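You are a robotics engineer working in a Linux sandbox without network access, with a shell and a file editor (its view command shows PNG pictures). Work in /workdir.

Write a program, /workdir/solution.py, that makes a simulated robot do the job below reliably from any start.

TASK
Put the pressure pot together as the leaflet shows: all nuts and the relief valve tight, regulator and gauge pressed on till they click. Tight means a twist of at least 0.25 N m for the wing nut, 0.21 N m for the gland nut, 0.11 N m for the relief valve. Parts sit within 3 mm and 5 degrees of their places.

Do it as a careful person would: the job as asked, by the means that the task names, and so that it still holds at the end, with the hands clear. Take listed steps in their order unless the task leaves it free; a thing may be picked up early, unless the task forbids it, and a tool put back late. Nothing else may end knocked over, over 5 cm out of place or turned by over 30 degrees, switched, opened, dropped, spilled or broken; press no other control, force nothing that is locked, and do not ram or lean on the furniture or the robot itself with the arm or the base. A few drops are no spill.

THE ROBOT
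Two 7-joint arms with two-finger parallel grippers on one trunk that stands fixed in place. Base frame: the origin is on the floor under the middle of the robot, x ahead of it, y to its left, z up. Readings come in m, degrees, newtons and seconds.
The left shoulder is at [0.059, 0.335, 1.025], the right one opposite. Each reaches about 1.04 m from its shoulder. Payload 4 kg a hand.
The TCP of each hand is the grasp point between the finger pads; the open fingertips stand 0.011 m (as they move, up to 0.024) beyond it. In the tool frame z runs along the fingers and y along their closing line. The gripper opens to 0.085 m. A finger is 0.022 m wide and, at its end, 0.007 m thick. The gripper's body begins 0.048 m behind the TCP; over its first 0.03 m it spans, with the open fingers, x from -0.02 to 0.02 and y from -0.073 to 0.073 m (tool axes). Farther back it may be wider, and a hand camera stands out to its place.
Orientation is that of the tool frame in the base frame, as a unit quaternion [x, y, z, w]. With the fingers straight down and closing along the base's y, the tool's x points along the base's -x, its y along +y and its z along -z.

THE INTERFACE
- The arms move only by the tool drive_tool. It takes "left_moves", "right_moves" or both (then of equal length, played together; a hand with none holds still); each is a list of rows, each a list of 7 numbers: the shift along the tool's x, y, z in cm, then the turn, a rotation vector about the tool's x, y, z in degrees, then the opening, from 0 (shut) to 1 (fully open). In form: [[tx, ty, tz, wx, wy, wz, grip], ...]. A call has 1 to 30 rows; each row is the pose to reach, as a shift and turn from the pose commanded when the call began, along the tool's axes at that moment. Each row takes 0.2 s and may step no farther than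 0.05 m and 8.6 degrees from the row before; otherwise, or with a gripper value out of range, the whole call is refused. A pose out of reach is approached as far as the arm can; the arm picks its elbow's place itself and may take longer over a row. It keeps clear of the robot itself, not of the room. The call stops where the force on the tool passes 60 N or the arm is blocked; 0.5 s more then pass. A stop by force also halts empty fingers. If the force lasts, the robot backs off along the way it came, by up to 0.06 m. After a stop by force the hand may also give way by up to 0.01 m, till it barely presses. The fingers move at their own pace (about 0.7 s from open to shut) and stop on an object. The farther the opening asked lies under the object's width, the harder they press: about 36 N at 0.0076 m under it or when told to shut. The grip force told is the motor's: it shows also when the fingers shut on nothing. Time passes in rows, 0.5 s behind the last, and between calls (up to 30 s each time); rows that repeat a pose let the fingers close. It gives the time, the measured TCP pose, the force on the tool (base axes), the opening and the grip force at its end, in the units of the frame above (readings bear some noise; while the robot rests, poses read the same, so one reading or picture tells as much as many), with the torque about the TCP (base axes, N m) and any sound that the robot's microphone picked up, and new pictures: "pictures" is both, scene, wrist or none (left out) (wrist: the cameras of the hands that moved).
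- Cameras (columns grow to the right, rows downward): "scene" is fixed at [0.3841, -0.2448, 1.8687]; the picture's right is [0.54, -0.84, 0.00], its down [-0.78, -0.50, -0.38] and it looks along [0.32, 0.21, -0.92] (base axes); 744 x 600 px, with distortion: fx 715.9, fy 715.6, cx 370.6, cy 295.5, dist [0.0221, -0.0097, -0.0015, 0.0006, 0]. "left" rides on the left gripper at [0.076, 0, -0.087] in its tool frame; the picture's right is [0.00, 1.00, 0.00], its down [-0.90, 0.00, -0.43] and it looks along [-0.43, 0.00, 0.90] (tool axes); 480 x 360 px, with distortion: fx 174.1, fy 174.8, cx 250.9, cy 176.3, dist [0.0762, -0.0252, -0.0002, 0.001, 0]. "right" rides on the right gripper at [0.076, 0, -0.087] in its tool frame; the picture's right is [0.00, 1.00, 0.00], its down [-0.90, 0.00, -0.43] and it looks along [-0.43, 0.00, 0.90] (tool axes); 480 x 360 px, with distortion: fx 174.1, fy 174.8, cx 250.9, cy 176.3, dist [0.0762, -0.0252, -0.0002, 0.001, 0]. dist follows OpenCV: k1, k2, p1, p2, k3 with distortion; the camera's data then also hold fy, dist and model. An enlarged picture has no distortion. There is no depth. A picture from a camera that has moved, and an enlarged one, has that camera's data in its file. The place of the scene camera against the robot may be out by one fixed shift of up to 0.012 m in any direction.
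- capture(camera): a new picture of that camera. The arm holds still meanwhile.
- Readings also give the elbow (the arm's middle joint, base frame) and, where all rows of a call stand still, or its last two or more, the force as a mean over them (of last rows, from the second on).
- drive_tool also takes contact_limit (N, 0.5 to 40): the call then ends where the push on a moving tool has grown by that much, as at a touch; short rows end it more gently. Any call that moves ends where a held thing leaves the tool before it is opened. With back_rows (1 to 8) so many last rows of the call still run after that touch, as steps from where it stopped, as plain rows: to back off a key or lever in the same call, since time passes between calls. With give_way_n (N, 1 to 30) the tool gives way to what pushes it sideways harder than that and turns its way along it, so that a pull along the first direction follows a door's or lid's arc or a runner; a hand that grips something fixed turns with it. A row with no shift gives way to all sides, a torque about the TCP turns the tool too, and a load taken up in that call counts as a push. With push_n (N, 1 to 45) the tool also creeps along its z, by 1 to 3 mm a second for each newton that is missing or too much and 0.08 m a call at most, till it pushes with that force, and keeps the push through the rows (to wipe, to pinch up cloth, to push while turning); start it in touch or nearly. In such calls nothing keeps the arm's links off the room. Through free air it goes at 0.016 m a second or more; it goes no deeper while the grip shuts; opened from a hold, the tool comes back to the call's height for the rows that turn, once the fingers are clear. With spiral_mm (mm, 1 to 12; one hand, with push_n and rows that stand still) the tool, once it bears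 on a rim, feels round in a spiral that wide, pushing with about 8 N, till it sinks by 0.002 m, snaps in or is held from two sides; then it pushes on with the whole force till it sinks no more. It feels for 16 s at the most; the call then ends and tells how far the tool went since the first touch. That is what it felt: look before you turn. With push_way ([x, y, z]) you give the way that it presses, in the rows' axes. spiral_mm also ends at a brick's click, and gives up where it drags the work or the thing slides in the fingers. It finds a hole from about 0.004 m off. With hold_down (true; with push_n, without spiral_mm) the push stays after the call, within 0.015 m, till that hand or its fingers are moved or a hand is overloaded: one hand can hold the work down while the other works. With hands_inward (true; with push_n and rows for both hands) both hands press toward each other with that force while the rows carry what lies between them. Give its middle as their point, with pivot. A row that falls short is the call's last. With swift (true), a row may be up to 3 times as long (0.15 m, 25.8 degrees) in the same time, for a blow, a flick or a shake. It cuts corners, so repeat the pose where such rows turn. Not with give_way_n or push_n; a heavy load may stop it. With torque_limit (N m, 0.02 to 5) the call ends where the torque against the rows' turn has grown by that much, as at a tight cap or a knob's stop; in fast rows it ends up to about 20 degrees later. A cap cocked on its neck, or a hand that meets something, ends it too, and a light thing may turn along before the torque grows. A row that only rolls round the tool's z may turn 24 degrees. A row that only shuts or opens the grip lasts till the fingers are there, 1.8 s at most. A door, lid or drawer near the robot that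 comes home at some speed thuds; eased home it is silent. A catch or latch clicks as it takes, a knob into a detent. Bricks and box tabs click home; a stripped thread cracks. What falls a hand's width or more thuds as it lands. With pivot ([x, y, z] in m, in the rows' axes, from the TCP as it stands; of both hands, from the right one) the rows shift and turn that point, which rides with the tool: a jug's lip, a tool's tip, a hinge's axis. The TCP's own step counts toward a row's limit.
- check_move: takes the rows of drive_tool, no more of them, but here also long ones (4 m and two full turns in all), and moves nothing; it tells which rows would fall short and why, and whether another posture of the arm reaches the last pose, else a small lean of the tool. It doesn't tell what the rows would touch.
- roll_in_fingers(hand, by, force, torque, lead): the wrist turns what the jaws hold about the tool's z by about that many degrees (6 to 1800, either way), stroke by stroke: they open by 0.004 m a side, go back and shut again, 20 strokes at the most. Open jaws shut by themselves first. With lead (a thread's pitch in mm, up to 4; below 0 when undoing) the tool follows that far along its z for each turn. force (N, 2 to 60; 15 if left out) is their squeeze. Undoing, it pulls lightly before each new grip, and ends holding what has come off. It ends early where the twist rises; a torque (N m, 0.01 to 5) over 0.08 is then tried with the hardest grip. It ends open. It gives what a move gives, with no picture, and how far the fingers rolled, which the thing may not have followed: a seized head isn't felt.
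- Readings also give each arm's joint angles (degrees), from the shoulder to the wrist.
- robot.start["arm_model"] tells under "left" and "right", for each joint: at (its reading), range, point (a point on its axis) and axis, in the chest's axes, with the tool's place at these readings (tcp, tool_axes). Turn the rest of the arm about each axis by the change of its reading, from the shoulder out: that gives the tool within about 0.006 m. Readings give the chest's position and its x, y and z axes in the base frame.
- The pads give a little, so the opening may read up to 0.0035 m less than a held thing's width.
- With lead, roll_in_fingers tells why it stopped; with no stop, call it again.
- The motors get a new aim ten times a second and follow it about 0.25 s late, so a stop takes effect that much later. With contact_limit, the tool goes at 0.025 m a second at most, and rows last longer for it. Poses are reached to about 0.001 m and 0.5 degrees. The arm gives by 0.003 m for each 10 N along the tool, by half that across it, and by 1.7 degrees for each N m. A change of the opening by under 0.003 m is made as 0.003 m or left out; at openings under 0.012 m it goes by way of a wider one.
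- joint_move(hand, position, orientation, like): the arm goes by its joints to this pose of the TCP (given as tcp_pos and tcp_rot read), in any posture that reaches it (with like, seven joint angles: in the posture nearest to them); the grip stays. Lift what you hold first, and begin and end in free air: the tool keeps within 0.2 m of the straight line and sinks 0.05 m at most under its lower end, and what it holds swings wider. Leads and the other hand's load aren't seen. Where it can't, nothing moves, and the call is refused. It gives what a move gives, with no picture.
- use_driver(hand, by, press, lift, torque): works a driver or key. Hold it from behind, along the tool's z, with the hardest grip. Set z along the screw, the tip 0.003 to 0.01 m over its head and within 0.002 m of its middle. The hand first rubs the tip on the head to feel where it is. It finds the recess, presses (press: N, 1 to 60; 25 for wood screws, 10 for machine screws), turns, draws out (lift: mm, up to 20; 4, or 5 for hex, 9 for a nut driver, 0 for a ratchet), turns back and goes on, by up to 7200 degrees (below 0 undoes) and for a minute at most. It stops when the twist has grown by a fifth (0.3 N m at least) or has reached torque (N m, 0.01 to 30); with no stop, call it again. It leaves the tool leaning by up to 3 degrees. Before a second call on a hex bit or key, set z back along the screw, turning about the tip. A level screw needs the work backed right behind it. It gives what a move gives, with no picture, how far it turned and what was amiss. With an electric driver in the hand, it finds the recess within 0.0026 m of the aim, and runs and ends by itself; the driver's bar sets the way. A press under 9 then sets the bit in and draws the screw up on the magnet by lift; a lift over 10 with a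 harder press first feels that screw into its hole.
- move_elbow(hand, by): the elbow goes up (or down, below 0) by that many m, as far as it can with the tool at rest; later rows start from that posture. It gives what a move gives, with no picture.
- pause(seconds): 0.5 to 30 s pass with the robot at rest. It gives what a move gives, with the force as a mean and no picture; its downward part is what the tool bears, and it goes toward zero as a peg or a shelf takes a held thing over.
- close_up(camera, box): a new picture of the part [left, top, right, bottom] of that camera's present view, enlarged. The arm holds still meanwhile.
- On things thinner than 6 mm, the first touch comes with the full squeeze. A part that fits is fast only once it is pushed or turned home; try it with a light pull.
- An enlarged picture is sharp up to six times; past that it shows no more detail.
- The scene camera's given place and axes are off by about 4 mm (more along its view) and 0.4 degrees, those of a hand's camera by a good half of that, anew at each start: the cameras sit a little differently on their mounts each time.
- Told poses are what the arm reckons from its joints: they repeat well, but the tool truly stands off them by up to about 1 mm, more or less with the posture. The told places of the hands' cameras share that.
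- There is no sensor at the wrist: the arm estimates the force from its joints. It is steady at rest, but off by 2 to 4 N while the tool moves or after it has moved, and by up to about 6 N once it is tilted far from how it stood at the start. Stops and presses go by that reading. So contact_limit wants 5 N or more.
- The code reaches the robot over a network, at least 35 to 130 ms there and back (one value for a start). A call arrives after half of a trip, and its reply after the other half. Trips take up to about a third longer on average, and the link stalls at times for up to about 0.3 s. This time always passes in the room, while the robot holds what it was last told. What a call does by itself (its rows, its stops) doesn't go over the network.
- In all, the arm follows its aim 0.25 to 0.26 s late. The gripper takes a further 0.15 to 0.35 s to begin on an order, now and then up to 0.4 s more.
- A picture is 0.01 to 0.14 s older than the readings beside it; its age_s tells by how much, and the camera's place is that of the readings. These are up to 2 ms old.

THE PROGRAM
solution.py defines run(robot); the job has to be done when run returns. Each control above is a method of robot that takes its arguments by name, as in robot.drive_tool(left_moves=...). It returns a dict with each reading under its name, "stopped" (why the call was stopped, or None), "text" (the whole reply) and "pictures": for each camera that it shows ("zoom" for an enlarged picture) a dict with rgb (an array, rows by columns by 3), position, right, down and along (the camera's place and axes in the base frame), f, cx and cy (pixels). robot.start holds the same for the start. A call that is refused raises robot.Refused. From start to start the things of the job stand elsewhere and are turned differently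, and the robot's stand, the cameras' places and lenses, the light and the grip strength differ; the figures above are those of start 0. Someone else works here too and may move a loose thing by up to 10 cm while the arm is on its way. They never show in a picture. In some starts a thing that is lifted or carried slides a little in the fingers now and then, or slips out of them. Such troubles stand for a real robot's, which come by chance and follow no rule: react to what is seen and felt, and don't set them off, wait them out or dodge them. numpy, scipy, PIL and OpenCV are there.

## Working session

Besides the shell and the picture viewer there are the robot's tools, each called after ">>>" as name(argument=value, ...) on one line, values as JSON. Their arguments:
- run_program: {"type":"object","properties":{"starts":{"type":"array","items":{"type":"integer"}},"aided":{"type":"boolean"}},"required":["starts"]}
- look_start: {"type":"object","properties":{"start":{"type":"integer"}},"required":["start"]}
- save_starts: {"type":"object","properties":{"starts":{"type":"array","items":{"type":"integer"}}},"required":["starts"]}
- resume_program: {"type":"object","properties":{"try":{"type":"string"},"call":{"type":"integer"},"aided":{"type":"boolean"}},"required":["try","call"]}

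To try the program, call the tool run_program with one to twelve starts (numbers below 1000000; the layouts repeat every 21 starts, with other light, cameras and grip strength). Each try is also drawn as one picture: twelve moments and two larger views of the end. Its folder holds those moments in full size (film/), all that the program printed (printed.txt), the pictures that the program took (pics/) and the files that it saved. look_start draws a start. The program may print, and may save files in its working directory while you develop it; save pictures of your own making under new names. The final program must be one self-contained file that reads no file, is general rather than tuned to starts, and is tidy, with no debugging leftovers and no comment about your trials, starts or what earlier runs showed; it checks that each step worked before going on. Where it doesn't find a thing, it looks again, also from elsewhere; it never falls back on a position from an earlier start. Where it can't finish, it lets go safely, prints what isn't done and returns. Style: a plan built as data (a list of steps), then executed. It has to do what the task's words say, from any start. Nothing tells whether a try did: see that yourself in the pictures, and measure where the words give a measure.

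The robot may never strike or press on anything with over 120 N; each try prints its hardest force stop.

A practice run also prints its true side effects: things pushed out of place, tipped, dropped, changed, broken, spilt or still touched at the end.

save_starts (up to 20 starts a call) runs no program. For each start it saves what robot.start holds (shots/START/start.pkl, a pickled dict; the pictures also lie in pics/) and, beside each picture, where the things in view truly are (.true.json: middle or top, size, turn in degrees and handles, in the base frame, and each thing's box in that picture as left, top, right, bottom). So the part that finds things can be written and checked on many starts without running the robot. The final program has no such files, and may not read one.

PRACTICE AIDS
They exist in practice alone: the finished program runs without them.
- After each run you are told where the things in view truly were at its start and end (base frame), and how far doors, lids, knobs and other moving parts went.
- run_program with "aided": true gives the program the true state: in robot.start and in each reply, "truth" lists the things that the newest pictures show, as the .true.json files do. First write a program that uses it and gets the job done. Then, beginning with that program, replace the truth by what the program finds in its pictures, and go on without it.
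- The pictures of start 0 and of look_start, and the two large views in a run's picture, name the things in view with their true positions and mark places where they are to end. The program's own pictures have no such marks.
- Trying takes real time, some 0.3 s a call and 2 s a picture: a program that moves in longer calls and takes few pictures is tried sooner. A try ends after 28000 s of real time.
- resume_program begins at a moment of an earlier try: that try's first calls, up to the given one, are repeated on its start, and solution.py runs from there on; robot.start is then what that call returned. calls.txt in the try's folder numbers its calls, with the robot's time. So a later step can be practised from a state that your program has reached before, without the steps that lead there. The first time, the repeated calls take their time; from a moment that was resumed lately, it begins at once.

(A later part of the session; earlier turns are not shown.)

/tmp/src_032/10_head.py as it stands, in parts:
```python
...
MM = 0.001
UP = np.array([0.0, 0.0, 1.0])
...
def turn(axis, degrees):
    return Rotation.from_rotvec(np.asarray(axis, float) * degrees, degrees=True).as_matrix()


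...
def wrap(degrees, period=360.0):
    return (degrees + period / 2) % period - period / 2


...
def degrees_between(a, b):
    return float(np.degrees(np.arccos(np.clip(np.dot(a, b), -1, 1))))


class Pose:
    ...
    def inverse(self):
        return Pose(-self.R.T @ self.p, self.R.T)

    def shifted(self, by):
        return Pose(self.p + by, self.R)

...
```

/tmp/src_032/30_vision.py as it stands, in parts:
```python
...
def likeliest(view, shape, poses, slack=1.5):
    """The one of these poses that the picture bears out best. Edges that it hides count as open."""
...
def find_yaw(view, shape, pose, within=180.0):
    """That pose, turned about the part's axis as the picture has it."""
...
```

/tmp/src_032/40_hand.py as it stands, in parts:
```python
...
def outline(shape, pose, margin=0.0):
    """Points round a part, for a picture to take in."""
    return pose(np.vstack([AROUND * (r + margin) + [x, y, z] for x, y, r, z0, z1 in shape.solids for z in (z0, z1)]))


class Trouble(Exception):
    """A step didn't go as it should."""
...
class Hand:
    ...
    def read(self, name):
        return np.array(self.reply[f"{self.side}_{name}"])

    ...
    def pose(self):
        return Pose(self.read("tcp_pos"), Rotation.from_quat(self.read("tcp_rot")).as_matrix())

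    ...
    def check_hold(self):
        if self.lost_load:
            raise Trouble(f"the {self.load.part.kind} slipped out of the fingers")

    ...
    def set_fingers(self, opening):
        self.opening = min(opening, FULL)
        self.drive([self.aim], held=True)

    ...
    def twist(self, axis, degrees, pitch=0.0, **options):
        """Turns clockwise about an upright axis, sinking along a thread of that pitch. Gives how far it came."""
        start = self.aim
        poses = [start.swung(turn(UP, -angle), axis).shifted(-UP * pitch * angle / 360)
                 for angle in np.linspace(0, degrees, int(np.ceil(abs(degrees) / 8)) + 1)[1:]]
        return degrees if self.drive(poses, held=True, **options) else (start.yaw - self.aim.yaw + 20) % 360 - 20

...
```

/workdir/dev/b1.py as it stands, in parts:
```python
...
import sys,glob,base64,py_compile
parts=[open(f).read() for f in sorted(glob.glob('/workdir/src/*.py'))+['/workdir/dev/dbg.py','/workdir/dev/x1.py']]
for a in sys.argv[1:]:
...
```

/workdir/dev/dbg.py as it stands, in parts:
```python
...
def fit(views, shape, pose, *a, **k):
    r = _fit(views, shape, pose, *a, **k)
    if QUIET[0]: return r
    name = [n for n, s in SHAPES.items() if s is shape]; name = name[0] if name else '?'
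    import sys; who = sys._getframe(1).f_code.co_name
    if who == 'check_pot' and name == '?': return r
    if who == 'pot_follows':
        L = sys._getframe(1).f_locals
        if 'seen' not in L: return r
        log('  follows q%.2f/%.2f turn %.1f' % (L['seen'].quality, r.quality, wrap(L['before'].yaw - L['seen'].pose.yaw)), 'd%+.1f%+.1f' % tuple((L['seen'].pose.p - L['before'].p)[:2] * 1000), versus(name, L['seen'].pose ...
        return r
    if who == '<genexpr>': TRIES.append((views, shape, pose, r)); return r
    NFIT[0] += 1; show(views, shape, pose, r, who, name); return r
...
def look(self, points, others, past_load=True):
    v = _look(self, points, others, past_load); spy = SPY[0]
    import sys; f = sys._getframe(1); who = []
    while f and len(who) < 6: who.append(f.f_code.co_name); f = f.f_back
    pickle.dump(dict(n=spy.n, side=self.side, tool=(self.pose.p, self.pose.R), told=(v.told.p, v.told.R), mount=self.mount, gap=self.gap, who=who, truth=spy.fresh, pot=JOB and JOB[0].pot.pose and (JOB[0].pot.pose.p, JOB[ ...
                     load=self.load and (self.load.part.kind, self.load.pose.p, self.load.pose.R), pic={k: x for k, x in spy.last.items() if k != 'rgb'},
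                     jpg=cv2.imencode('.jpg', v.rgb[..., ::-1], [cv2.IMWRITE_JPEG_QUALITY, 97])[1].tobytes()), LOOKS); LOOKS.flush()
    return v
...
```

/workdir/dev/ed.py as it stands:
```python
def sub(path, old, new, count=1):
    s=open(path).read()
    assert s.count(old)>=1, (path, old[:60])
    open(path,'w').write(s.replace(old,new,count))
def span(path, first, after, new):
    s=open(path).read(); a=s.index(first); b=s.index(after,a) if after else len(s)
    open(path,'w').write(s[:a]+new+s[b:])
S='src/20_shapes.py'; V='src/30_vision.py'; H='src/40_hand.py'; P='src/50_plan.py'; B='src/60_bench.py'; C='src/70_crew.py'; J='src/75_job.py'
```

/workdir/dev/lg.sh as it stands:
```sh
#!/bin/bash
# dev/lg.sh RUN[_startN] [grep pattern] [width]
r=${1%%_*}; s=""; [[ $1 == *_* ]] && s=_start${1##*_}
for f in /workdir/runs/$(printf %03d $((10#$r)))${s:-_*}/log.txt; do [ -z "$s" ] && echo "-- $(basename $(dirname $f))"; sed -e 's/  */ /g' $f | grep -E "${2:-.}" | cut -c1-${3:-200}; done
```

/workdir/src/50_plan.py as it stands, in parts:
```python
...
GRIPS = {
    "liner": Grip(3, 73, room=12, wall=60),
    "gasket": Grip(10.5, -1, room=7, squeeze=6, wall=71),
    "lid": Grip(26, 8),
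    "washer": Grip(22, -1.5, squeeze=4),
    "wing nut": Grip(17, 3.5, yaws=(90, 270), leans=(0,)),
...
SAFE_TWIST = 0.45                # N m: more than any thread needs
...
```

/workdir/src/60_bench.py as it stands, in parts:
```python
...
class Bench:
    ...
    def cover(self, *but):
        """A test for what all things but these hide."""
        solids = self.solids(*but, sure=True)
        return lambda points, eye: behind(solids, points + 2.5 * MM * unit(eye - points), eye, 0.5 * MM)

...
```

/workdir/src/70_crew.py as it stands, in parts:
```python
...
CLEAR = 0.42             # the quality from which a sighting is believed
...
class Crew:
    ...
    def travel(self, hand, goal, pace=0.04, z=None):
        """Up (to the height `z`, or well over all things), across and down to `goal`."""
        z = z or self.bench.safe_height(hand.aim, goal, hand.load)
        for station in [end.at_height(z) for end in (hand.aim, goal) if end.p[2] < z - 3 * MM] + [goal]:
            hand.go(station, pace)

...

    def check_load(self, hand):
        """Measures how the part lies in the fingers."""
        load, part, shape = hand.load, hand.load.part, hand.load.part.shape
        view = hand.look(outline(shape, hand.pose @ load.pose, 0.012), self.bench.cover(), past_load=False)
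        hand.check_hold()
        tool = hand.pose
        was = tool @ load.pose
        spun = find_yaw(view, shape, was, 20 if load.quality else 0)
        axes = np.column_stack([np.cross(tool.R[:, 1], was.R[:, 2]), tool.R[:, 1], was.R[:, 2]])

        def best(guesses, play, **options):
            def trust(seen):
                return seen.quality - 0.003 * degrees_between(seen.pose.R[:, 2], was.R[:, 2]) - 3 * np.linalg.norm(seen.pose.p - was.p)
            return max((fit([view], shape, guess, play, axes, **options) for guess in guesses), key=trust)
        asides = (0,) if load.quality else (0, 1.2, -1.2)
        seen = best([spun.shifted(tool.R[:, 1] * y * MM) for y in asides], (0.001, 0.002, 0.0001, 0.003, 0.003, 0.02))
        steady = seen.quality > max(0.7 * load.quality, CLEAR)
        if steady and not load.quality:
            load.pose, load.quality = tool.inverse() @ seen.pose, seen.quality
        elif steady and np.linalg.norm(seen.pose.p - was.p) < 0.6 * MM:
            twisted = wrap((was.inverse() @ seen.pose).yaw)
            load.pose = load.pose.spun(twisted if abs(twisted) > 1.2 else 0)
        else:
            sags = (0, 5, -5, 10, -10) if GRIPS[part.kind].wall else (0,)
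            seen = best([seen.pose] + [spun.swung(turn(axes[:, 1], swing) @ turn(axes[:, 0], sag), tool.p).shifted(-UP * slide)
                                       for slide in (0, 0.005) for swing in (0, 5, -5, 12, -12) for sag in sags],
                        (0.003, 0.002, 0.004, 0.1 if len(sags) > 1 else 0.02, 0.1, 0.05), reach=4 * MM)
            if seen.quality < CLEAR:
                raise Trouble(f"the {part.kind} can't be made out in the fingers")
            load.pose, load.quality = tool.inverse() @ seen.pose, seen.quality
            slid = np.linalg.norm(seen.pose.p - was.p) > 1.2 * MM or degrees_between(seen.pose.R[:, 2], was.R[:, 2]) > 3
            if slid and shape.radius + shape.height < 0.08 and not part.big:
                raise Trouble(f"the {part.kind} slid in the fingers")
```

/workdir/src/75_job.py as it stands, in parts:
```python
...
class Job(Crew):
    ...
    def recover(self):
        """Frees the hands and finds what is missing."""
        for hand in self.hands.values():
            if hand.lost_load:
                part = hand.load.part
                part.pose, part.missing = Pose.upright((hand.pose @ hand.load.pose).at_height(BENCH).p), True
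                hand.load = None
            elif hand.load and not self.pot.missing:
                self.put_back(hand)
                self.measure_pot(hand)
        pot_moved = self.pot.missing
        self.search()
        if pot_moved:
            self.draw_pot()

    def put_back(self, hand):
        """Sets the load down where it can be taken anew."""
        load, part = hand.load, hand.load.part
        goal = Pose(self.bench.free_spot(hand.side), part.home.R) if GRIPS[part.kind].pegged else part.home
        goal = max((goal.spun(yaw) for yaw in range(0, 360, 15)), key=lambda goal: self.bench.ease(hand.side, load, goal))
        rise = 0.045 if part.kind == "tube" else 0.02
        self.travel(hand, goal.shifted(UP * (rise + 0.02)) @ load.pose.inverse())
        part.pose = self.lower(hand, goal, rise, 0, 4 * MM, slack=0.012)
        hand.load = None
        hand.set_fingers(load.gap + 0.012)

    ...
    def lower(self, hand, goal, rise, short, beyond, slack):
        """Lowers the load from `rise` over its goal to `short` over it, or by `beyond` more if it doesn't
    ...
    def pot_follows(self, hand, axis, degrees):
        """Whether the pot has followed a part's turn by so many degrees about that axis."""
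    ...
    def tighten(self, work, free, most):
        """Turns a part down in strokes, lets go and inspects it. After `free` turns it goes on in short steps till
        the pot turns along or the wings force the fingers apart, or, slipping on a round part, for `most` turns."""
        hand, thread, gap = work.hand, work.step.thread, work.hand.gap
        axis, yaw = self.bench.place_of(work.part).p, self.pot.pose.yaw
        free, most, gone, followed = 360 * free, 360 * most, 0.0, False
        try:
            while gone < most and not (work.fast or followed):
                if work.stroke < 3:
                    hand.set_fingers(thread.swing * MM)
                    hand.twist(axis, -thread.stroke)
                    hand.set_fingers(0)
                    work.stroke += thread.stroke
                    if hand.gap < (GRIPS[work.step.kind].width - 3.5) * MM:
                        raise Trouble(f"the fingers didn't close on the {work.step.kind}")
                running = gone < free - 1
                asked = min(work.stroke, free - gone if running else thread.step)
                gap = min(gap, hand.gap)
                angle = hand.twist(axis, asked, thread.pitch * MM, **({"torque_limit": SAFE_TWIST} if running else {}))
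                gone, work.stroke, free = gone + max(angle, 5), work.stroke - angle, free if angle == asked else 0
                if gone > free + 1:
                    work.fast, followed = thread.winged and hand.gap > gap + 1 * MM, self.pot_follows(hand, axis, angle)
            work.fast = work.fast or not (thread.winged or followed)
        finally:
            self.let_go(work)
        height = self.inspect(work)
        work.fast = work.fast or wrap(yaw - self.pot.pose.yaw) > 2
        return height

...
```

```bash
cd /workdir; dev/lg.sh 034 '!!|FAILED|ALL DONE|follows|Error' 120
```

```text
-- 034_start132
 follows q0.88/0.88 turn 0.0 d-0.3-0.2 TRUE-0.9-0.4-0.0 y+0 t0
 follows q0.84/0.83 turn 0.1 d-0.7-0.1 TRUE-0.5-0.4-0.1 y+0 t0
 follows q0.85/0.85 turn -0.0 d-0.8-0.2 TRUE-0.4-0.3-0.2 y+0 t0
 follows q0.78/0.78 turn -0.0 d-0.7-0.2 TRUE-0.5-0.3-0.1 y+0 t0
 follows q0.74/0.77 turn -0.7 d-0.4+0.1 TRUE-0.8-0.6+0.0 y-0 t0
 follows q0.80/0.71 turn 0.9 d-0.5+0.7 TRUE-0.7-1.2+0.1 y+1 t0
 follows q0.75/0.69 turn 0.7 d-0.3+0.4 TRUE-0.9-0.9+0.1 y+1 t0
 follows q0.75/0.71 turn 0.6 d+0.0+0.3 TRUE-0.2-0.8+0.0 y+1 t0
 follows q0.75/0.73 turn 1.3 d+0.6+0.4 TRUE-0.8+0.1+0.1 y+1 t0
 follows q0.79/0.66 turn 1.9 d+0.5+0.8 TRUE-0.7-0.3+0.1 y+0 t0
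 follows q0.73/0.64 turn 3.3 d-1.1+2.8 TRUE+0.9-0.3+0.1 y-0 t0
 follows q0.69/0.68 turn -0.3 d-0.2+1.4 TRUE-1.0-1.7-0.1 y-1 t0
 follows q0.68/0.67 turn -0.5 d+0.3+0.9 TRUE-1.5-1.2-0.2 y-1 t0
 follows q0.75/0.29 turn 12.6 d-16.2-5.4 TRUE-1.0-1.9-0.2 y-2 t0
 follows q0.78/0.78 turn -0.1 d+0.6+0.0 TRUE-1.4-0.8+0.5 y-0 t0
 follows q0.78/0.78 turn -0.1 d+0.9+0.1 TRUE-1.7-0.9+0.5 y-0 t0
 follows q0.79/0.80 turn -0.1 d+0.9+0.0 TRUE-1.8-0.8+0.5 y-0 t0
 follows q0.84/0.83 turn 0.1 d+0.6+0.0 TRUE-1.4-0.9+0.6 y+0 t0
 follows q0.87/0.87 turn 0.1 d+0.8-0.1 TRUE-1.6-0.8+0.4 y+0 t0
 follows q0.87/0.63 turn 2.8 d+1.5-1.0 TRUE-1.3+0.1+0.4 y-0 t0
 follows q0.88/0.88 turn -0.1 d+0.3+0.0 TRUE-2.0-1.0+0.3 y-1 t0
 follows q0.90/0.90 turn -0.1 d+0.2-0.1 TRUE-1.9-0.8+0.4 y-1 t0
 follows q0.88/0.88 turn -0.2 d+0.0-0.1 TRUE-1.7-0.8+0.4 y-1 t0
 follows q0.86/0.86 turn -0.2 d+0.1-0.2 TRUE-1.8-0.8+0.4 y-1 t0
 follows q0.85/0.85 turn -0.1 d+0.0-0.0 TRUE-1.7-0.9+0.4 y-1 t0
 follows q0.88/0.86 turn -0.7 d+0.4+0.2 TRUE-2.1-1.1+0.4 y-1 t0
 follows q0.85/0.86 turn 0.2 d+0.2+0.4 TRUE-1.9-1.3+0.3 y-0 t0
 follows q0.87/0.86 turn 0.2 d-0.1+0.3 TRUE-1.6-1.3+0.3 y-0 t0
 follows q0.88/0.88 turn 0.2 d+0.1+0.3 TRUE-1.8-1.3+0.4 y-0 t0
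 follows q0.88/0.87 turn -0.1 d+0.1+0.1 TRUE-1.8-1.1+0.3 y-1 t0
 follows q0.87/0.88 turn 0.2 d+0.2+0.1 TRUE-1.9-1.0+0.3 y-0 t0
 follows q0.89/0.61 turn 2.7 d-0.5+0.0 TRUE-1.2-0.9+0.3 y+0 t0
!! trouble: the valve slid in the fingers
 follows q0.89/0.88 turn -0.2 d-0.3+0.2 TRUE-0.9-1.4+0.2 y-0 t0
 follows q0.87/0.86 turn -0.4 d-0.4+0.1 TRUE-0.8-1.3+0.3 y-0 t0
 follows q0.79/0.79 turn -0.3 d-0.3+0.2 TRUE-0.9-1.4+0.3 y-0 t0
 follows q0.88/0.88 turn -0.2 d-0.3+0.3 TRUE-1.0-1.5+0.2 y+0 t0
 follows q0.88/0.88 turn -0.4 d-0.3+0.0 TRUE-1.0-1.3+0.2 y-0 t0
 follows q0.80/0.80 turn -0.2 d-0.3+0.2 TRUE-1.0-1.4+0.3 y-0 t0
 follows q0.88/0.88 turn -0.1 d-0.2+0.2 TRUE-1.0-1.4+0.2 y+0 t0
 follows q0.88/0.87 turn -0.3 d-0.4-0.2 TRUE-0.8-1.0+0.3 y-0 t0
 follows q0.80/0.80 turn -0.2 d-0.4-0.0 TRUE-0.9-1.2+0.3 y-0 t0
 follows q0.89/0.89 turn -0.1 d-0.2+0.1 TRUE-1.0-1.3+0.1 y+0 t0
 follows q0.88/0.88 turn -0.3 d-0.2-0.1 TRUE-1.0-1.1+0.2 y-0 t0
 follows q0.82/0.82 turn -0.2 d-0.3-0.0 TRUE-1.0-1.2+0.3 y-0 t0
 follows q0.88/0.88 turn -0.0 d-0.2+0.0 TRUE-1.1-1.3+0.2 y-1 t0
 follows q0.88/0.87 turn -0.3 d-0.4-0.2 TRUE-0.9-1.0+0.2 y-1 t0
 follows q0.80/0.80 turn -0.2 d-0.1-0.0 TRUE-1.2-1.2+0.4 y-1 t0
 follows q0.88/0.88 turn -0.0 d-0.1+0.0 TRUE-1.1-1.3+0.3 y-1 t0
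 follows q0.87/0.87 turn -0.3 d-0.1-0.2 TRUE-1.1-1.1+0.3 y-1 t0
 follows q0.80/0.80 turn -0.2 d-0.3-0.1 TRUE-1.0-1.1+0.4 y-1 t0
 follows q0.88/0.88 turn 0.0 d-0.2+0.0 TRUE-1.0-1.2+0.3 y-1 t0
!! trouble: the regulator can't be made out in the fingers
!! trouble: the regulator can't be made out in the fingers
!! trouble: the regulator can't be made out in the fingers
!! trouble: the regulator can't be made out in the fingers
!! trouble: the regulator can't be made out in the fingers
!! trouble: the regulator can't be made out in the fingers
!! trouble: the regulator can't be made out in the fingers
FAILED Traceback (most recent call last):
-- 034_start133
 follows q0.79/0.79 turn -0.2 d-0.2-0.6 TRUE+0.6-0.9+0.1 y+0 t0
 follows q0.77/0.77 turn -0.1 d-0.4-0.5 TRUE+0.8-1.0+0.1 y+0 t0
 follows q0.72/0.73 turn -0.1 d-0.3-0.4 TRUE+0.7-1.1+0.1 y+0 t0
 follows q0.72/0.69 turn -0.4 d+0.0-0.4 TRUE+0.4-1.1+0.2 y+0 t0
 follows q0.69/0.67 turn -0.7 d-0.2-0.2 TRUE+0.6-1.3+0.3 y-0 t0
 follows q0.72/0.71 turn 0.2 d+0.2-0.1 TRUE+0.2-1.4+0.4 y+1 t0
 follows q0.74/0.72 turn 0.3 d+0.1+0.0 TRUE+0.3-1.5+0.4 y+1 t0
 follows q0.71/0.69 turn 0.3 d+0.1-0.0 TRUE+0.3-1.5+0.4 y+1 t0
 follows q0.73/0.70 turn 0.4 d+0.1-0.2 TRUE+0.3-1.3+0.4 y+1 t0
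 follows q0.69/0.63 turn 1.2 d+0.0+0.2 TRUE+0.4-1.7+0.4 y+1 t0
 follows q0.67/0.55 turn 1.3 d-1.4+0.4 TRUE+1.8-0.9+0.3 y-0 t0
 follows q0.69/0.28 turn 13.9 d+3.3+17.8 TRUE+0.1-0.3+0.3 y+0 t0
 follows q0.60/0.61 turn 0.3 d-0.4+0.1 TRUE+0.6+0.0+0.1 y+0 t0
 follows q0.60/0.56 turn 0.8 d+0.1-0.3 TRUE+0.1+0.4+0.0 y+1 t0
 follows q0.58/0.53 turn 0.7 d-0.2-0.3 TRUE+0.4+0.4-0.0 y+0 t0
 follows q0.55/0.53 turn 0.5 d+0.1-0.3 TRUE+0.2+0.4-0.0 y+0 t0
 follows q0.58/0.55 turn 0.6 d+0.2-0.1 TRUE+0.0+0.2+0.0 y+0 t0
 follows q0.68/0.54 turn -2.0 d+0.6+1.0 TRUE-0.4-0.9+0.0 y-2 t0
 follows q0.68/0.68 turn 0.0 d+0.5+0.9 TRUE-0.3-0.8+0.1 y-0 t0
 follows q0.75/0.75 turn 0.0 d+0.6+0.8 TRUE-0.4-0.7+0.1 y-0 t0
 follows q0.65/0.64 turn 0.1 d+0.4+0.9 TRUE-0.2-0.8+0.1 y-0 t0
 follows q0.64/0.62 turn 0.4 d-0.3+0.6 TRUE+0.5-0.5+0.1 y+0 t0
 follows q0.68/0.66 turn 0.3 d-0.3+0.0 TRUE+0.6+0.0+0.3 y+0 t0
 follows q0.67/0.66 turn 0.2 d-0.5+0.3 TRUE+0.7-0.2+0.1 y-0 t0
 follows q0.62/0.62 turn 0.3 d-0.3+0.5 TRUE+0.5-0.4-0.0 y+0 t0
 follows q0.59/0.58 turn 0.4 d-0.1+0.4 TRUE+0.3-0.3+0.1 y+0 t0
 follows q0.58/0.55 turn 0.8 d+0.0-0.5 TRUE+0.2+0.5+0.0 y+1 t0
 follows q0.52/0.49 turn 0.5 d-0.3-1.0 TRUE+0.5+1.1-0.0 y+0 t0
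 follows q0.54/0.54 turn 1.0 d-0.3-0.2 TRUE+0.5+0.3+0.1 y+1 t0
 follows q0.55/0.53 turn 0.3 d+0.3-0.3 TRUE-0.1+0.4+0.1 y+0 t0
 follows q0.66/0.65 turn -0.0 d+0.7-0.2 TRUE-0.5+0.2+0.1 y-0 t0
 follows q0.75/0.75 turn -0.1 d+0.7-0.2 TRUE-0.5+0.3+0.1 y-0 t0
 follows q0.68/0.69 turn -0.1 d+0.5-0.3 TRUE-0.3+0.3+0.1 y-0 t0
 follows q0.67/0.65 turn 0.3 d+0.1-0.1 TRUE+0.1+0.2+0.1 y+0 t0
 follows q0.74/0.74 turn 0.1 d-0.1-0.6 TRUE+0.4+0.6+0.1 y-0 t0
 follows q0.71/0.70 turn 0.2 d-0.4-0.0 TRUE+0.6+0.1+0.1 y+0 t0
 follows q0.58/0.58 turn 0.3 d-0.2-0.1 TRUE+0.4+0.2-0.1 y+0 t0
 follows q0.56/0.56 turn 0.3 d+0.1-0.0 TRUE+0.1+0.1+0.1 y+0 t0
 follows q0.54/0.51 turn 0.9 d+0.2-0.7 TRUE+0.0+0.8+0.1 y+1 t0
 follows q0.50/0.50 turn 0.5 d+0.3-1.6 TRUE-0.1+1.7-0.1 y+0 t0
 follows q0.51/0.54 turn 1.1 d+0.2-0.7 TRUE+0.0+0.8+0.1 y+1 t0
 follows q0.56/0.55 turn 0.4 d+0.3-0.7 TRUE-0.1+0.8+0.1 y+0 t0
 follows q0.69/0.68 turn -0.1 d+1.0-0.3 TRUE-0.8+0.4+0.1 y-0 t0
 follows q0.77/0.76 turn -0.2 d+1.0-0.4 TRUE-0.8+0.4+0.1 y-0 t0
 follows q0.74/0.74 turn -0.1 d+0.8-0.2 TRUE-0.6+0.3+0.2 y-0 t0
 follows q0.67/0.66 turn 0.3 d-0.1-0.2 TRUE+0.3+0.2+0.1 y+0 t0
 follows q0.72/0.72 turn -0.0 d-0.1-0.3 TRUE+0.3+0.4+0.3 y-0 t0
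 follows q0.69/0.68 turn 0.3 d-0.4-0.1 TRUE+0.6+0.2-0.0 y+0 t0
 follows q0.61/0.60 turn 0.2 d-0.0-0.3 TRUE+0.2+0.4-0.1 y-0 t0
 follows q0.55/0.54 turn 0.2 d-0.2-0.1 TRUE+0.4+0.1+0.1 y-0 t0
 follows q0.54/0.52 turn 0.9 d-0.1-0.7 TRUE+0.3+0.7+0.1 y+1 t0
 follows q0.51/0.51 turn 0.5 d+0.1-1.6 TRUE+0.1+1.7-0.0 y+0 t0
 follows q0.54/0.54 turn 0.1 d+0.3-1.6 TRUE-0.1+1.6-0.1 y-0 t0
 follows q0.58/0.56 turn 0.5 d+0.1-1.1 TRUE+0.1+1.2+0.1 y+0 t0
 follows q0.70/0.70 turn -0.1 d+0.7-0.7 TRUE-0.5+0.7+0.1 y-0 t0
 follows q0.80/0.79 turn -0.1 d+0.7-0.6 TRUE-0.5+0.7+0.1 y-0 t0
 follows q0.75/0.75 turn -0.1 d+0.4-0.5 TRUE-0.2+0.6+0.2 y-0 t0
 follows q0.67/0.67 turn 0.2 d-0.0-0.3 TRUE+0.2+0.3+0.2 y-0 t0
 follows q0.74/0.73 turn 0.1 d-0.2-1.0 TRUE+0.4+1.1+0.2 y-0 t0
 follows q0.71/0.70 turn 0.4 d-0.5-0.5 TRUE+0.7+0.6+0.0 y+0 t0
 follows q0.61/0.61 turn 0.2 d-0.1-0.4 TRUE+0.3+0.5-0.1 y-0 t0
 follows q0.54/0.53 turn 0.3 d-0.3-0.2 TRUE+0.5+0.3+0.1 y+0 t0
 follows q0.55/0.51 turn 0.9 d-0.3-0.8 TRUE+0.5+0.9+0.1 y+1 t0
 follows q0.47/0.51 turn 0.9 d-0.0-0.8 TRUE+0.2+0.9+0.1 y+1 t0
 follows q0.52/0.54 turn 1.0 d-0.1-0.9 TRUE+0.3+0.9+0.0 y+1 t0
 follows q0.57/0.55 turn 0.3 d+0.3-0.8 TRUE-0.1-0.1+0.1 y+0 t0
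 follows q0.70/0.68 turn -0.1 d+0.5-0.7 TRUE-0.3-0.3+0.1 y-0 t0
 follows q0.77/0.76 turn -0.2 d+0.6-0.6 TRUE-0.3-0.4+0.1 y-0 t0
 follows q0.70/0.73 turn 0.2 d+0.1+0.0 TRUE+0.1-0.9+0.1 y-0 t0
 follows q0.68/0.66 turn 0.3 d+0.1-0.4 TRUE+0.1-0.5+0.1 y+0 t0
 follows q0.74/0.74 turn 0.1 d-0.2-1.1 TRUE+0.5+0.2+0.2 y-0 t0
 follows q0.70/0.69 turn 0.4 d-0.4-0.7 TRUE+0.6-0.3+0.0 y+0 t0
 follows q0.60/0.60 turn 0.3 d-0.4-0.4 TRUE+0.6-0.5-0.1 y+0 t0
 follows q0.54/0.52 turn 0.3 d-0.4-0.4 TRUE+0.6-0.5+0.0 y+0 t0
 follows q0.56/0.52 turn 0.7 d+0.0-0.8 TRUE+0.2-0.1+0.2 y+0 t0
 follows q0.55/0.54 turn 0.2 d+0.3-2.1 TRUE-0.1+1.2-0.0 y-0 t0
 follows q0.56/0.56 turn 0.2 d+0.4-2.0 TRUE-0.2+1.1-0.1 y-0 t0
 follows q0.55/0.56 turn -0.1 d+0.5-0.7 TRUE-0.3-0.2+0.1 y-0 t0
 follows q0.70/0.69 turn -0.3 d+0.7-0.9 TRUE-0.5+0.0+0.1 y-1 t0
 follows q0.80/0.79 turn -0.2 d+0.6-1.0 TRUE-0.4+0.1+0.1 y-0 t0
 follows q0.76/0.77 turn 0.1 d+0.3-0.9 TRUE-0.1-0.0+0.2 y-0 t0
 follows q0.66/0.57 turn 0.5 d-0.0-0.3 TRUE+0.2-0.6+0.1 y+0 t0
 follows q0.70/0.73 turn 0.2 d-0.3-0.7 TRUE+0.5-0.2+0.3 y+0 t0
 follows q0.69/0.67 turn 0.5 d-0.5-0.7 TRUE+0.7-0.3+0.0 y+0 t0
 follows q0.58/0.57 turn 0.5 d-0.2-0.4 TRUE+0.4-0.5-0.0 y+0 t0
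 follows q0.54/0.52 turn 0.4 d-0.2-0.5 TRUE+0.4-0.4-0.0 y+0 t0
 follows q0.58/0.51 turn 0.9 d+0.2-0.9 TRUE+0.1+0.0+0.1 y+1 t0
 follows q0.51/0.52 turn 0.5 d+0.5-2.0 TRUE-0.2+1.1-0.1 y+0 t0
 follows q0.55/0.55 turn 0.3 d+0.6-1.9 TRUE-0.4+1.0-0.1 y+0 t0
 follows q0.55/0.56 turn -0.1 d+0.7-1.1 TRUE-0.5+0.1+0.1 y-0 t0
 follows q0.73/0.70 turn -0.4 d+0.8-0.8 TRUE-0.6-0.2+0.1 y-1 t0
 follows q0.80/0.79 turn -0.3 d+0.7-0.8 TRUE-0.5-0.2+0.1 y-1 t0
 follows q0.67/0.74 turn 0.2 d+0.1-0.3 TRUE+0.1-0.6+0.1 y+0 t0
 follows q0.68/0.69 turn 0.3 d+0.0-0.3 TRUE+0.2-0.6+0.1 y+0 t0
 follows q0.74/0.74 turn 0.1 d-0.2-1.2 TRUE+0.4+0.3+0.2 y-0 t0
 follows q0.72/0.72 turn 0.2 d-0.2-1.0 TRUE+0.4+0.1+0.0 y-0 t0
 follows q0.62/0.61 turn 0.2 d-0.2-0.8 TRUE+0.4-0.2-0.0 y-0 t0
 follows q0.56/0.56 turn 0.3 d-0.3-0.7 TRUE+0.6-0.2+0.0 y+0 t0
 follows q0.57/0.54 turn 0.8 d+0.1-1.3 TRUE+0.1+0.4+0.0 y+1 t0
 follows q0.54/0.54 turn 0.4 d+0.3-2.0 TRUE-0.1+1.0-0.1 y+0 t0
 follows q0.57/0.57 turn 0.1 d+0.4-2.1 TRUE-0.2+1.1-0.1 y-0 t0
 follows q0.58/0.58 turn -0.2 d+0.1-0.8 TRUE+0.1-0.1+0.1 y-0 t0
 follows q0.74/0.73 turn -0.4 d+0.4-0.9 TRUE-0.2-0.0+0.1 y-1 t0
 follows q0.80/0.79 turn -0.4 d+0.3-0.6 TRUE-0.1-0.3+0.1 y-1 t0
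 follows q0.80/0.79 turn -0.3 d+0.2-1.0 TRUE-0.0+0.1+0.2 y-0 t0
 follows q0.73/0.73 turn 0.2 d-0.2-0.7 TRUE+0.4-0.2+0.1 y-0 t0
 follows q0.73/0.72 turn 0.1 d-0.3-1.2 TRUE+0.5+0.3+0.2 y-0 t0
 follows q0.72/0.70 turn 0.3 d-0.3-1.0 TRUE+0.5+0.1-0.0 y+0 t0
 follows q0.63/0.62 turn 0.3 d+0.1-0.8 TRUE+0.1-0.1-0.0 y+0 t0
 follows q0.58/0.59 turn 0.1 d-0.1-1.0 TRUE+0.4+0.1+0.0 y-0 t0
 follows q0.67/0.60 turn 0.5 d+0.1-1.9 TRUE+0.1+1.0-0.1 y+0 t0
 follows q0.59/0.58 turn 0.2 d+0.0-2.0 TRUE+0.2+1.1-0.1 y-0 t0
 follows q0.65/0.63 turn 0.2 d+0.4-2.0 TRUE-0.2+1.1-0.1 y-0 t0
 follows q0.60/0.61 turn 0.1 d-0.2-0.7 TRUE+0.4-0.2+0.1 y-0 t0
 follows q0.75/0.74 turn -0.2 d+0.1-0.5 TRUE+0.1-0.5+0.1 y-0 t0
 follows q0.80/0.79 turn -0.1 d+0.1-0.5 TRUE+0.1-0.4+0.1 y-0 t0
 follows q0.75/0.74 turn -0.1 d+0.2-0.6 TRUE+0.0-0.4+0.1 y-0 t0
 follows q0.73/0.72 turn 0.2 d-0.2-0.4 TRUE+0.4-0.5+0.1 y-0 t0
 follows q0.73/0.75 turn 0.2 d-0.2-1.2 TRUE+0.4+0.3+0.2 y-0 t0
 follows q0.74/0.73 turn 0.4 d-0.4-1.0 TRUE+0.6+0.1+0.1 y+0 t0
 follows q0.71/0.69 turn 0.4 d-0.0-1.3 TRUE+0.2+0.3-0.1 y+0 t0
 follows q0.74/0.69 turn 0.6 d+0.0-1.9 TRUE+0.2+0.9-0.1 y+0 t0
 follows q0.79/0.70 turn 0.6 d+0.1-1.5 TRUE+0.1+0.6-0.0 y+0 t0
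 follows q0.76/0.67 turn 0.5 d+0.2-1.9 TRUE-0.0+1.0-0.3 y+0 t0
 follows q0.79/0.73 turn 0.5 d+0.2-1.9 TRUE-0.0+1.0-0.3 y+0 t0
 follows q0.73/0.72 turn -1.0 d+0.4-0.2 TRUE-0.2-1.7+0.0 y-1 t0
 follows q0.76/0.69 turn -0.5 d+0.4-0.5 TRUE-0.2-1.5+0.0 y-1 t0
 follows q0.74/0.73 turn -0.3 d+0.2-0.4 TRUE-0.0-1.5+0.1 y-1 t0
 follows q0.73/0.73 turn -0.1 d+0.0-0.3 TRUE+0.2-1.6+0.1 y-0 t0
 follows q0.70/0.69 turn 0.3 d-0.3-0.6 TRUE+0.5-1.3+0.1 y+0 t0
 follows q0.71/0.69 turn 0.3 d-0.4-1.4 TRUE+0.6-0.6+0.1 y+0 t0
 follows q0.72/0.71 turn 0.4 d-0.5-1.0 TRUE+0.8-0.9+0.1 y+0 t0
 follows q0.71/0.70 turn 0.5 d-0.0-1.4 TRUE+0.2-0.5-0.0 y+0 t0
 follows q0.76/0.73 turn 0.5 d+0.2-1.5 TRUE+0.0-0.4-0.0 y+0 t0
 follows q0.82/0.71 turn 0.7 d-0.0-1.5 TRUE+0.2-0.4+0.0 y+0 t0
 follows q0.82/0.68 turn 0.7 d-0.2-1.8 TRUE+0.4-0.1-0.2 y+0 t0
 follows q0.86/0.76 turn 0.7 d-0.3-1.8 TRUE+0.5-0.1-0.1 y+1 t0
 follows q0.75/0.76 turn -0.2 d+0.2-0.4 TRUE-0.0-1.5-0.0 y-0 t0
 follows q0.76/0.76 turn -0.0 d+0.2-0.5 TRUE-0.0-1.5+0.0 y-0 t0
 follows q0.72/0.72 turn -0.0 d+0.5-0.5 TRUE-0.3-1.4+0.1 y-0 t0
 follows q0.71/0.70 turn 0.3 d+0.1-0.3 TRUE+0.1-1.7+0.1 y+0 t0
 follows q0.68/0.63 turn 0.5 d-0.2-0.9 TRUE+0.4-1.0+0.1 y+0 t0
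 follows q0.69/0.63 turn 0.5 d-0.3-0.9 TRUE+0.5-1.1+0.2 y+0 t0
 follows q0.70/0.68 turn 0.8 d+0.0-1.1 TRUE+0.2-0.9+0.1 y+1 t0
 follows q0.75/0.70 turn 1.0 d-0.1-1.3 TRUE+0.3-0.6+0.1 y+1 t0
 follows q0.81/0.72 turn 0.7 d+0.3-1.4 TRUE-0.1-0.5+0.0 y+0 t0
 follows q0.83/0.71 turn 0.8 d+0.2-1.7 TRUE+0.0-0.3+0.1 y+1 t0
 follows q0.84/0.61 turn 1.2 d-0.0-1.7 TRUE+0.2-0.3+0.2 y+1 t0
 follows q0.88/0.69 turn 1.1 d-0.1-1.9 TRUE+0.3-0.1+0.2 y+1 t0
 follows q0.73/0.73 turn 0.0 d+0.1-0.5 TRUE+0.1-1.4+0.1 y-0 t0
 follows q0.72/0.71 turn -0.1 d+0.0-0.0 TRUE-0.6-0.2+0.6 y+1 t0
 follows q0.76/0.76 turn -0.1 d+0.0+0.1 TRUE-0.6-0.3+0.7 y+0 t0
 follows q0.77/0.77 turn -0.0 d+0.1-0.1 TRUE-0.6-0.1+0.6 y+1 t0
 follows q0.81/0.81 turn 0.1 d+0.1-0.0 TRUE-0.6-0.2+0.6 y+1 t0
 follows q0.85/0.85 turn -0.0 d+0.1+0.0 TRUE-0.6-0.2+0.5 y+1 t0
 follows q0.84/0.78 turn 0.7 d+0.4+0.4 TRUE-0.9+0.4+0.6 y+0 t0
 follows q0.87/0.78 turn 0.6 d+0.5+0.2 TRUE-1.1+0.6+0.6 y+0 t0
 follows q0.84/0.10 turn 12.8 d+11.9-13.1 TRUE-0.4-0.1+0.5 y+0 t0
 follows q0.91/0.90 turn -0.2 d+0.1+0.2 TRUE-0.0-0.7+0.1 y-0 t0
 follows q0.92/0.91 turn -0.2 d-0.0+0.1 TRUE+0.0-0.7+0.1 y-0 t0
 follows q0.96/0.95 turn -0.2 d+0.1+0.1 TRUE-0.1-0.7+0.2 y-0 t0
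 follows q0.93/0.92 turn -0.2 d+0.1-0.0 TRUE-0.1-0.5+0.3 y-0 t0
 follows q0.92/0.91 turn -0.1 d+0.1+0.0 TRUE-0.1-0.5+0.4 y+0 t0
 follows q0.89/0.89 turn -0.2 d+0.4+0.3 TRUE-0.4-0.8+0.2 y-0 t0
 follows q0.88/0.88 turn -0.2 d+0.4+0.3 TRUE-0.4-0.8+0.2 y-0 t0
 follows q0.87/0.87 turn -0.1 d+0.4+0.4 TRUE-0.4-0.9+0.1 y-0 t0
 follows q0.89/0.89 turn -0.0 d+0.5+0.3 TRUE-0.5-0.9+0.2 y+0 t0
 follows q0.90/0.90 turn 0.1 d+0.5+0.1 TRUE-0.5-0.6+0.2 y+0 t0
 follows q0.92/0.92 turn -0.1 d+0.1+0.1 TRUE-0.1-0.6+0.2 y-0 t0
 follows q0.95/0.95 turn -0.1 d+0.1+0.1 TRUE-0.1-0.6+0.2 y-0 t0
 follows q0.94/0.94 turn -0.1 d+0.3+0.2 TRUE-0.3-0.7+0.3 y-0 t0
 follows q0.92/0.91 turn 0.1 d+0.0-0.0 TRUE+0.0-0.5+0.3 y+0 t0
 follows q0.91/0.91 turn -0.1 d+0.2+0.1 TRUE-0.2-0.6+0.2 y+0 t0
 follows q0.89/0.89 turn -0.1 d+0.3+0.2 TRUE-0.3-0.7+0.2 y-0 t0
 follows q0.86/0.86 turn -0.0 d+0.2+0.2 TRUE-0.2-0.7+0.2 y+0 t0
 follows q0.89/0.89 turn 0.1 d+0.6+0.2 TRUE-0.6-0.7+0.2 y+0 t0
 follows q0.90/0.90 turn 0.1 d+0.4+0.2 TRUE-0.4-0.7+0.1 y+0 t0
 follows q0.92/0.91 turn -0.0 d+0.1-0.1 TRUE-0.1-0.4+0.1 y+0 t0
 follows q0.95/0.95 turn -0.1 d-0.2+0.1 TRUE+0.2-0.6+0.2 y+0 t0
 follows q0.94/0.94 turn 0.1 d+0.2+0.1 TRUE-0.2-0.6+0.3 y+0 t0
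 follows q0.91/0.91 turn 0.2 d+0.3+0.1 TRUE-0.2-0.6+0.2 y+0 t0
 follows q0.89/0.88 turn 0.1 d+0.2+0.4 TRUE-0.2-0.9+0.2 y+0 t0
 follows q0.89/0.89 turn 0.0 d-0.0+0.6 TRUE+0.0-1.1+0.3 y+0 t0
 follows q0.86/0.85 turn 0.1 d+0.1+0.6 TRUE-0.1-1.1+0.2 y+0 t0
 follows q0.90/0.89 turn 0.2 d+0.4+0.2 TRUE-0.4-0.8+0.2 y+0 t0
 follows q0.90/0.89 turn 0.3 d+0.6+0.2 TRUE-0.6-0.7+0.2 y+0 t0
 follows q0.92/0.92 turn 0.1 d+0.3-0.0 TRUE-0.3-0.5+0.2 y+0 t0
 follows q0.94/0.94 turn 0.1 d+0.3+0.2 TRUE-0.3-0.7+0.3 y+0 t0
 follows q0.94/0.93 turn 0.2 d+0.3+0.1 TRUE-0.3-0.7+0.2 y+0 t0
 follows q0.91/0.89 turn -0.2 d+0.1+0.2 TRUE-0.3-0.9+0.3 y+0 t0
 follows q0.91/0.90 turn -0.2 d-0.0+0.0 TRUE-0.2-0.8+0.3 y+0 t0
 follows q0.89/0.88 turn -0.2 d-0.2+0.1 TRUE-0.0-0.8+0.2 y+0 t0
 follows q0.92/0.92 turn -0.2 d-0.2+0.3 TRUE-0.1-1.0+0.2 y+0 t0
 follows q0.91/0.90 turn -0.1 d-0.2+0.0 TRUE-0.0-0.7+0.2 y+0 t0
 follows q0.89/0.88 turn -0.2 d-0.2+0.1 TRUE-0.0-0.8+0.2 y+0 t0
 follows q0.92/0.92 turn -0.0 d-0.1+0.1 TRUE-0.1-0.8+0.3 y+0 t0
 follows q0.91/0.90 turn -0.2 d-0.0-0.0 TRUE-0.2-0.7+0.2 y+0 t0
 follows q0.89/0.88 turn -0.1 d+0.1-0.1 TRUE-0.3-0.7+0.3 y+0 t0
 follows q0.91/0.91 turn -0.1 d+0.1+0.2 TRUE-0.3-1.0+0.2 y+0 t0
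 follows q0.91/0.90 turn -0.2 d+0.1+0.2 TRUE-0.4-0.9+0.1 y+0 t0
 follows q0.90/0.89 turn -0.2 d-0.0+0.2 TRUE-0.2-0.9+0.2 y+0 t0
 follows q0.92/0.92 turn 0.1 d+0.2-0.2 TRUE-0.4-0.6+0.2 y+1 t0
 follows q0.91/0.91 turn -0.1 d-0.0-0.0 TRUE-0.2-0.7+0.2 y+0 t0
 follows q0.90/0.89 turn -0.2 d+0.1+0.1 TRUE-0.3-0.8+0.2 y+0 t0
 follows q0.91/0.91 turn 0.0 d+0.0+0.0 TRUE-0.3-0.7+0.3 y+0 t0
 follows q0.91/0.90 turn -0.1 d-0.2-0.3 TRUE-0.1-0.4+0.3 y+0 t0
 follows q0.89/0.88 turn -0.1 d-0.1-0.2 TRUE-0.1-0.5+0.3 y+0 t0
 follows q0.91/0.91 turn 0.1 d-0.0-0.0 TRUE-0.2-0.7+0.3 y-0 t0
ALL DONE
```

```bash
cd /workdir && dev/lg.sh 034_132 '.' 150 | awk '/press_on regulator/{c++} c==1' | grep -v '#' | head -40;  dev/lg.sh 034_132 '.' 150 | grep -B14 -A8 'valve slid' | grep -v '#'
```

```text
> press_on regulator
> pick regulator
 scan 0.95
 fit155 locate regulator (588.5 251.5 747.6) yaw 8.7 tilt 0.0 q0.86 d-0.0-0.2-0.4 TRUE-0.6-1.0+0.4 y-1 t0
 scan 0.78
 fit156 locate regulator (588.0 251.8 747.6) yaw 8.7 tilt 0.0 q0.76 d-0.0+0.2-0.0 TRUE-0.1-1.2+0.4 y-1 t0
 fit157 settle regulator (588.3 251.5 748.2) yaw 8.3 tilt 0.0 q0.74 d+0.3-0.3+0.6 TRUE-0.4-0.9-0.2 y-0 t0
 fit158 settle regulator (588.1 251.6 747.9) yaw 8.3 tilt 0.0 q0.76 d-0.2+0.1-0.1 TRUE-0.2-1.1+0.1 y-0 t0
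 tries 0.88 0.88 0.88
 fit159 check_load regulator (587.5 251.2 747.9) yaw 8.3 tilt 0.1 q0.88 d+0.1-0.1-0.0 TRUE+0.4-0.6+0.1 y-0 t0
> line_up left regulator
> carry left 
 tries 0.19 0.27 0.25 0.30 0.23 0.30 0.18 0.26 0.30 0.16 0.30 0.21
 fit160 check_load regulator (603.2 32.9 918.8) yaw -25.7 tilt 4.3 q0.30 d-0.8-7.4-6.8 TRUE-0.6+6.1-9.8 y+4 t1
!! trouble: the regulator can't be made out in the fingers
> recover
> put_back left
 tries 0.17 0.22 0.29 0.33 0.29 0.27 0.28 0.29 0.31 0.22 0.35 0.20
 fit161 check_load regulator (735.4 289.4 762.5) yaw 74.7 tilt 8.1 q0.35 d+10.7-0.0-1.7 TRUE-10.0-0.8-14.5 y+3 t1
!! trouble: the regulator can't be made out in the fingers
> recover
> put_back left
 tries 0.22 0.24 0.32 0.35 0.31 0.34 0.29 0.27 0.30 0.22 0.32 0.19
 fit162 check_load regulator (733.9 290.2 763.2) yaw 75.2 tilt 5.5 q0.35 d+8.6+0.1-1.0 TRUE-7.5-0.5-15.2 y+4 t1
!! trouble: the regulator can't be made out in the fingers
> recover
> put_back left
 tries 0.19 0.29 0.24 0.34 0.27 0.36 0.29 0.27 0.30 0.18 0.36 0.19
 fit163 check_load regulator (738.0 289.9 765.1) yaw 75.0 tilt 10.0 q0.36 d+12.9+0.3+1.1 TRUE-11.7-1.3-17.1 y+3 t1
!! trouble: the regulator can't be made out in the fingers
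> recover
> put_back left
 tries 0.15 0.22 0.29 0.31 0.28 0.35 0.26 0.28 0.29 0.23 0.32 0.21
 fit164 check_load regulator (737.4 290.4 764.7) yaw 75.4 tilt 9.8 q0.35 d+12.6+0.2+0.9 TRUE-12.0-1.6-16.7 y+4 t0
!! trouble: the regulator can't be made out in the fingers
> recover
> put_back left
 tries 0.20 0.28 0.25 0.33 0.26 0.36 0.26 0.26 0.29 0.19 0.35 0.18
 fit165 check_load regulator (737.0 289.9 764.6) yaw 74.8 tilt 8.8 q0.36 d+12.0+0.1+0.6 TRUE-10.6-0.2-16.6 y+3 t1
!! trouble: the regulator can't be made out in the fingers
 fit126 settle valve (580.2 305.7 748.0) yaw 0.0 tilt 0.0 q0.75 d-0.0+0.0-0.0 TRUE-0.2-0.7+0.0 y+0 t0
 tries 0.79 0.79 0.79
 fit127 check_load valve (580.6 305.8 747.9) yaw 0.0 tilt 0.0 q0.79 d+0.3-0.0-0.0 TRUE-0.6-0.8+0.1 y+0 t0
> line_up left valve
> carry left 
 tries 0.41 0.82 0.82 0.82 0.82 0.43 0.61 0.82 0.82 0.82 0.45 0.65
 fit128 check_load valve (497.1 2.8 920.5) yaw 49.7 tilt 0.6 q0.82 d-0.9-0.4-5.2 TRUE+0.9+0.2+1.5 y+0 t0
!! trouble: the valve slid in the fingers
> recover
> put_back left
```

```bash
cd /workdir && cat > /tmp/e3.py <<'EOF'
exec(open('dev/ed.py').read())
span(C,'    def check_load(self',None,'''    def check_load(self, hand):
        """Measures how the part lies in the fingers."""
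        load, part, shape = hand.load, hand.load.part, hand.load.part.shape
        around = outline(shape, hand.pose @ load.pose, 0.012)
        view = hand.look(np.vstack([around, around - UP * 0.012]), self.bench.cover(), past_load=False)
        hand.check_hold()
        tool = hand.pose
        was = tool @ load.pose
        spun = find_yaw(view, shape, was, 20 if load.quality else 0)
        axes = np.column_stack([np.cross(tool.R[:, 1], was.R[:, 2]), tool.R[:, 1], was.R[:, 2]])

        def change(seen):
            return np.linalg.norm(seen.pose.p - was.p), degrees_between(seen.pose.R[:, 2], was.R[:, 2])

        def best(guesses, play, **options):
            return max((fit([view], shape, guess, play, axes, **options) for guess in guesses),
                       key=lambda seen: seen.quality - np.dot((3, 0.003), change(seen)))

        asides = (0,) if load.quality else (0, 1.2, -1.2)
        seen = best([spun.shifted(tool.R[:, 1] * y * MM) for y in asides], (0.001, 0.002, 0.0001, 0.003, 0.003, 0.02))
        steady = seen.quality > max(0.7 * load.quality, CLEAR)
        if steady and not load.quality:
            load.pose, load.quality = tool.inverse() @ seen.pose, seen.quality
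        elif steady and change(seen)[0] < 0.6 * MM:
            twisted = wrap((was.inverse() @ seen.pose).yaw)
            load.pose = load.pose.spun(twisted if abs(twisted) > 1.2 else 0)
        else:
            sags = (0, 5, -5, 10, -10) if GRIPS[part.kind].wall else (0,)
            swung = [spun.swung(turn(axes[:, 1], swing) @ turn(axes[:, 0], sag), tool.p)
                     for swing in (0, 5, -5, 12, -12) for sag in sags]
            sunk = [likeliest(view, shape, [pose.shifted(-UP * slide * MM) for slide in range(3, 27, 2)], 3) for pose in swung]
            seen = best([seen.pose] + swung + sunk, (0.003, 0.002, 0.004, 0.1 if len(sags) > 1 else 0.02, 0.1, 0.05), reach=4 * MM)
            if seen.quality < CLEAR:
                raise Trouble(f"the {part.kind} can't be made out in the fingers")
            load.pose, load.quality = tool.inverse() @ seen.pose, seen.quality
            if np.any(np.greater(change(seen), (1.2 * MM, 3))) and shape.radius + shape.height < 0.09:
                raise Trouble(f"the {part.kind} slid in the fingers")
''')
sub(C,"shape.radius + shape.height < 0.09:","shape.height < 0.1 and not part.big:")
span(J,'        rise = 0.045 if part.kind == "tube"','        hand.load = None\n        hand.set_fingers(load.gap + 0.012)','''        rise = 0.045 if part.kind == "tube" else 0.025
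        self.travel(hand, goal.shifted(UP * (rise + 0.02)) @ load.pose.inverse())
        part.pose = self.lower(hand, goal, rise, 0, 4 * MM, slack=0.028)
''')
sub(J,"free, most, gone, followed = 360 * free, 360 * most, 0.0, False","free, most, gone, wary, followed = 360 * free, 360 * most, 0.0, 0.0, False")
span(J,"                running = gone < free - 1","            work.fast = work.fast or not (thread","""                running, gap = wary <= gone < free - 1, min(gap, hand.gap)
                asked = min(work.stroke, free - gone if running else thread.step)
                angle = hand.twist(axis, asked, thread.pitch * MM, **({"torque_limit": SAFE_TWIST} if running else {}))
                gone, work.stroke = gone + max(angle, 5), work.stroke - angle
                wary = wary if angle == asked else gone + 60
                if gone < wary or not running:
                    work.fast, followed = thread.winged and hand.gap > gap + 1 * MM, self.pot_follows(hand, axis, angle)
""")
D='dev/dbg.py'
sub(D,"        if 'seen' not in L: return r\n","        if 'seen' not in L or (abs(wrap(L['before'].yaw - L['seen'].pose.yaw)) < 1.5 and r.quality > 0.5): return r\n")
EOF
python3 /tmp/e3.py; grep -n "state 13" runs/034_start132/log.txt; dev/lg.sh 034_132 '.' 130 | awk '/press_on regulator/{c++} c==1' | grep -E '#|carry|trouble' | head -16; dev/lg.sh 034_133 'STOP-torque' 150 | head
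```

```text
979:=== state 13 after call 929
 #930 t1518 l n12 (567.3 324.8 956.6) yaw105.0 ln0.3 F -1 1 1 Mz -0.11 gap40.4/0 q80,65 
 #931 t1520 l n5 (567.2 324.4 853.7) yaw105.0 ln0.5 F -1 2 3 Mz -0.04 gap40.4/0 q89,63 
 #934 t1522 l n2 (587.4 251.1 854.1) yaw105.0 ln0.3 F 0 2 0 Mz -0.02 gap40.4/0 q84,55 
 #935 t1523 l n2 (588.9 251.7 837.9) yaw113.7 ln0.4 F 0 1 1 Mz -0.08 gap40.4/0 q84,48 
 #938 t1527 l n2 con=7 (587.5 251.5 793.7) yaw113.1 ln0.0 F -1 0 2 Mz -0.18 gap40.4/0 q86,48 
 #939 t1528 l n1 (587.4 251.3 793.6) yaw113.1 ln0.0 F -0 1 2 Mz -0.16 gap29.6/39 q86,48 
 #942 t1530 l n2 (588.1 251.3 810.1) yaw113.3 ln0.1 F 0 3 2 Mz -0.18 gap26.8/39 q86,48 
> carry left 
 #943 t1531 l n1 (588.0 251.3 819.9) yaw113.3 ln0.0 F 0 2 -2 Mz -0.14 gap26.8/39 q85,48 
 #944 t1534 l n9 (696.9 105.9 819.6) yaw79.4 ln0.1 F -1 2 -1 Mz -0.06 gap26.8/39 q43,73 
 #945 t1536 l n8 (696.7 105.7 971.1) yaw79.0 ln0.3 F 1 1 -2 Mz -0.17 gap26.8/39 q21,78 
 #946 t1538 l n6 (603.5 40.1 971.4) yaw79.0 ln0.1 F 1 2 -0 Mz -0.18 gap26.8/38 q50,64 
!! trouble: the regulator can't be made out in the fingers
 #949 t1543 l n15 (724.3 290.2 970.6) yaw179.7 ln0.3 F -1 0 0 Mz -0.05 gap26.8/39 q29,-4 
 #950 t1544 l n6 (723.9 289.5 825.5) yaw179.5 ln0.4 F 0 2 0 Mz -0.11 gap26.8/39 q48,-5 
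 #951 t1545 l n1 (724.3 289.5 817.1) yaw179.5 ln0.3 F 0 1 1 Mz -0.05 gap26.8/38 q48,-5 
 #410 t652 r n23 tor=0.45 (559.3 101.8 888.7) yaw-177.8 ln0.4 F 1 -0 4 Mz 0.09 gap16.8/37 q44,-48 STOP-torque row 18 
```

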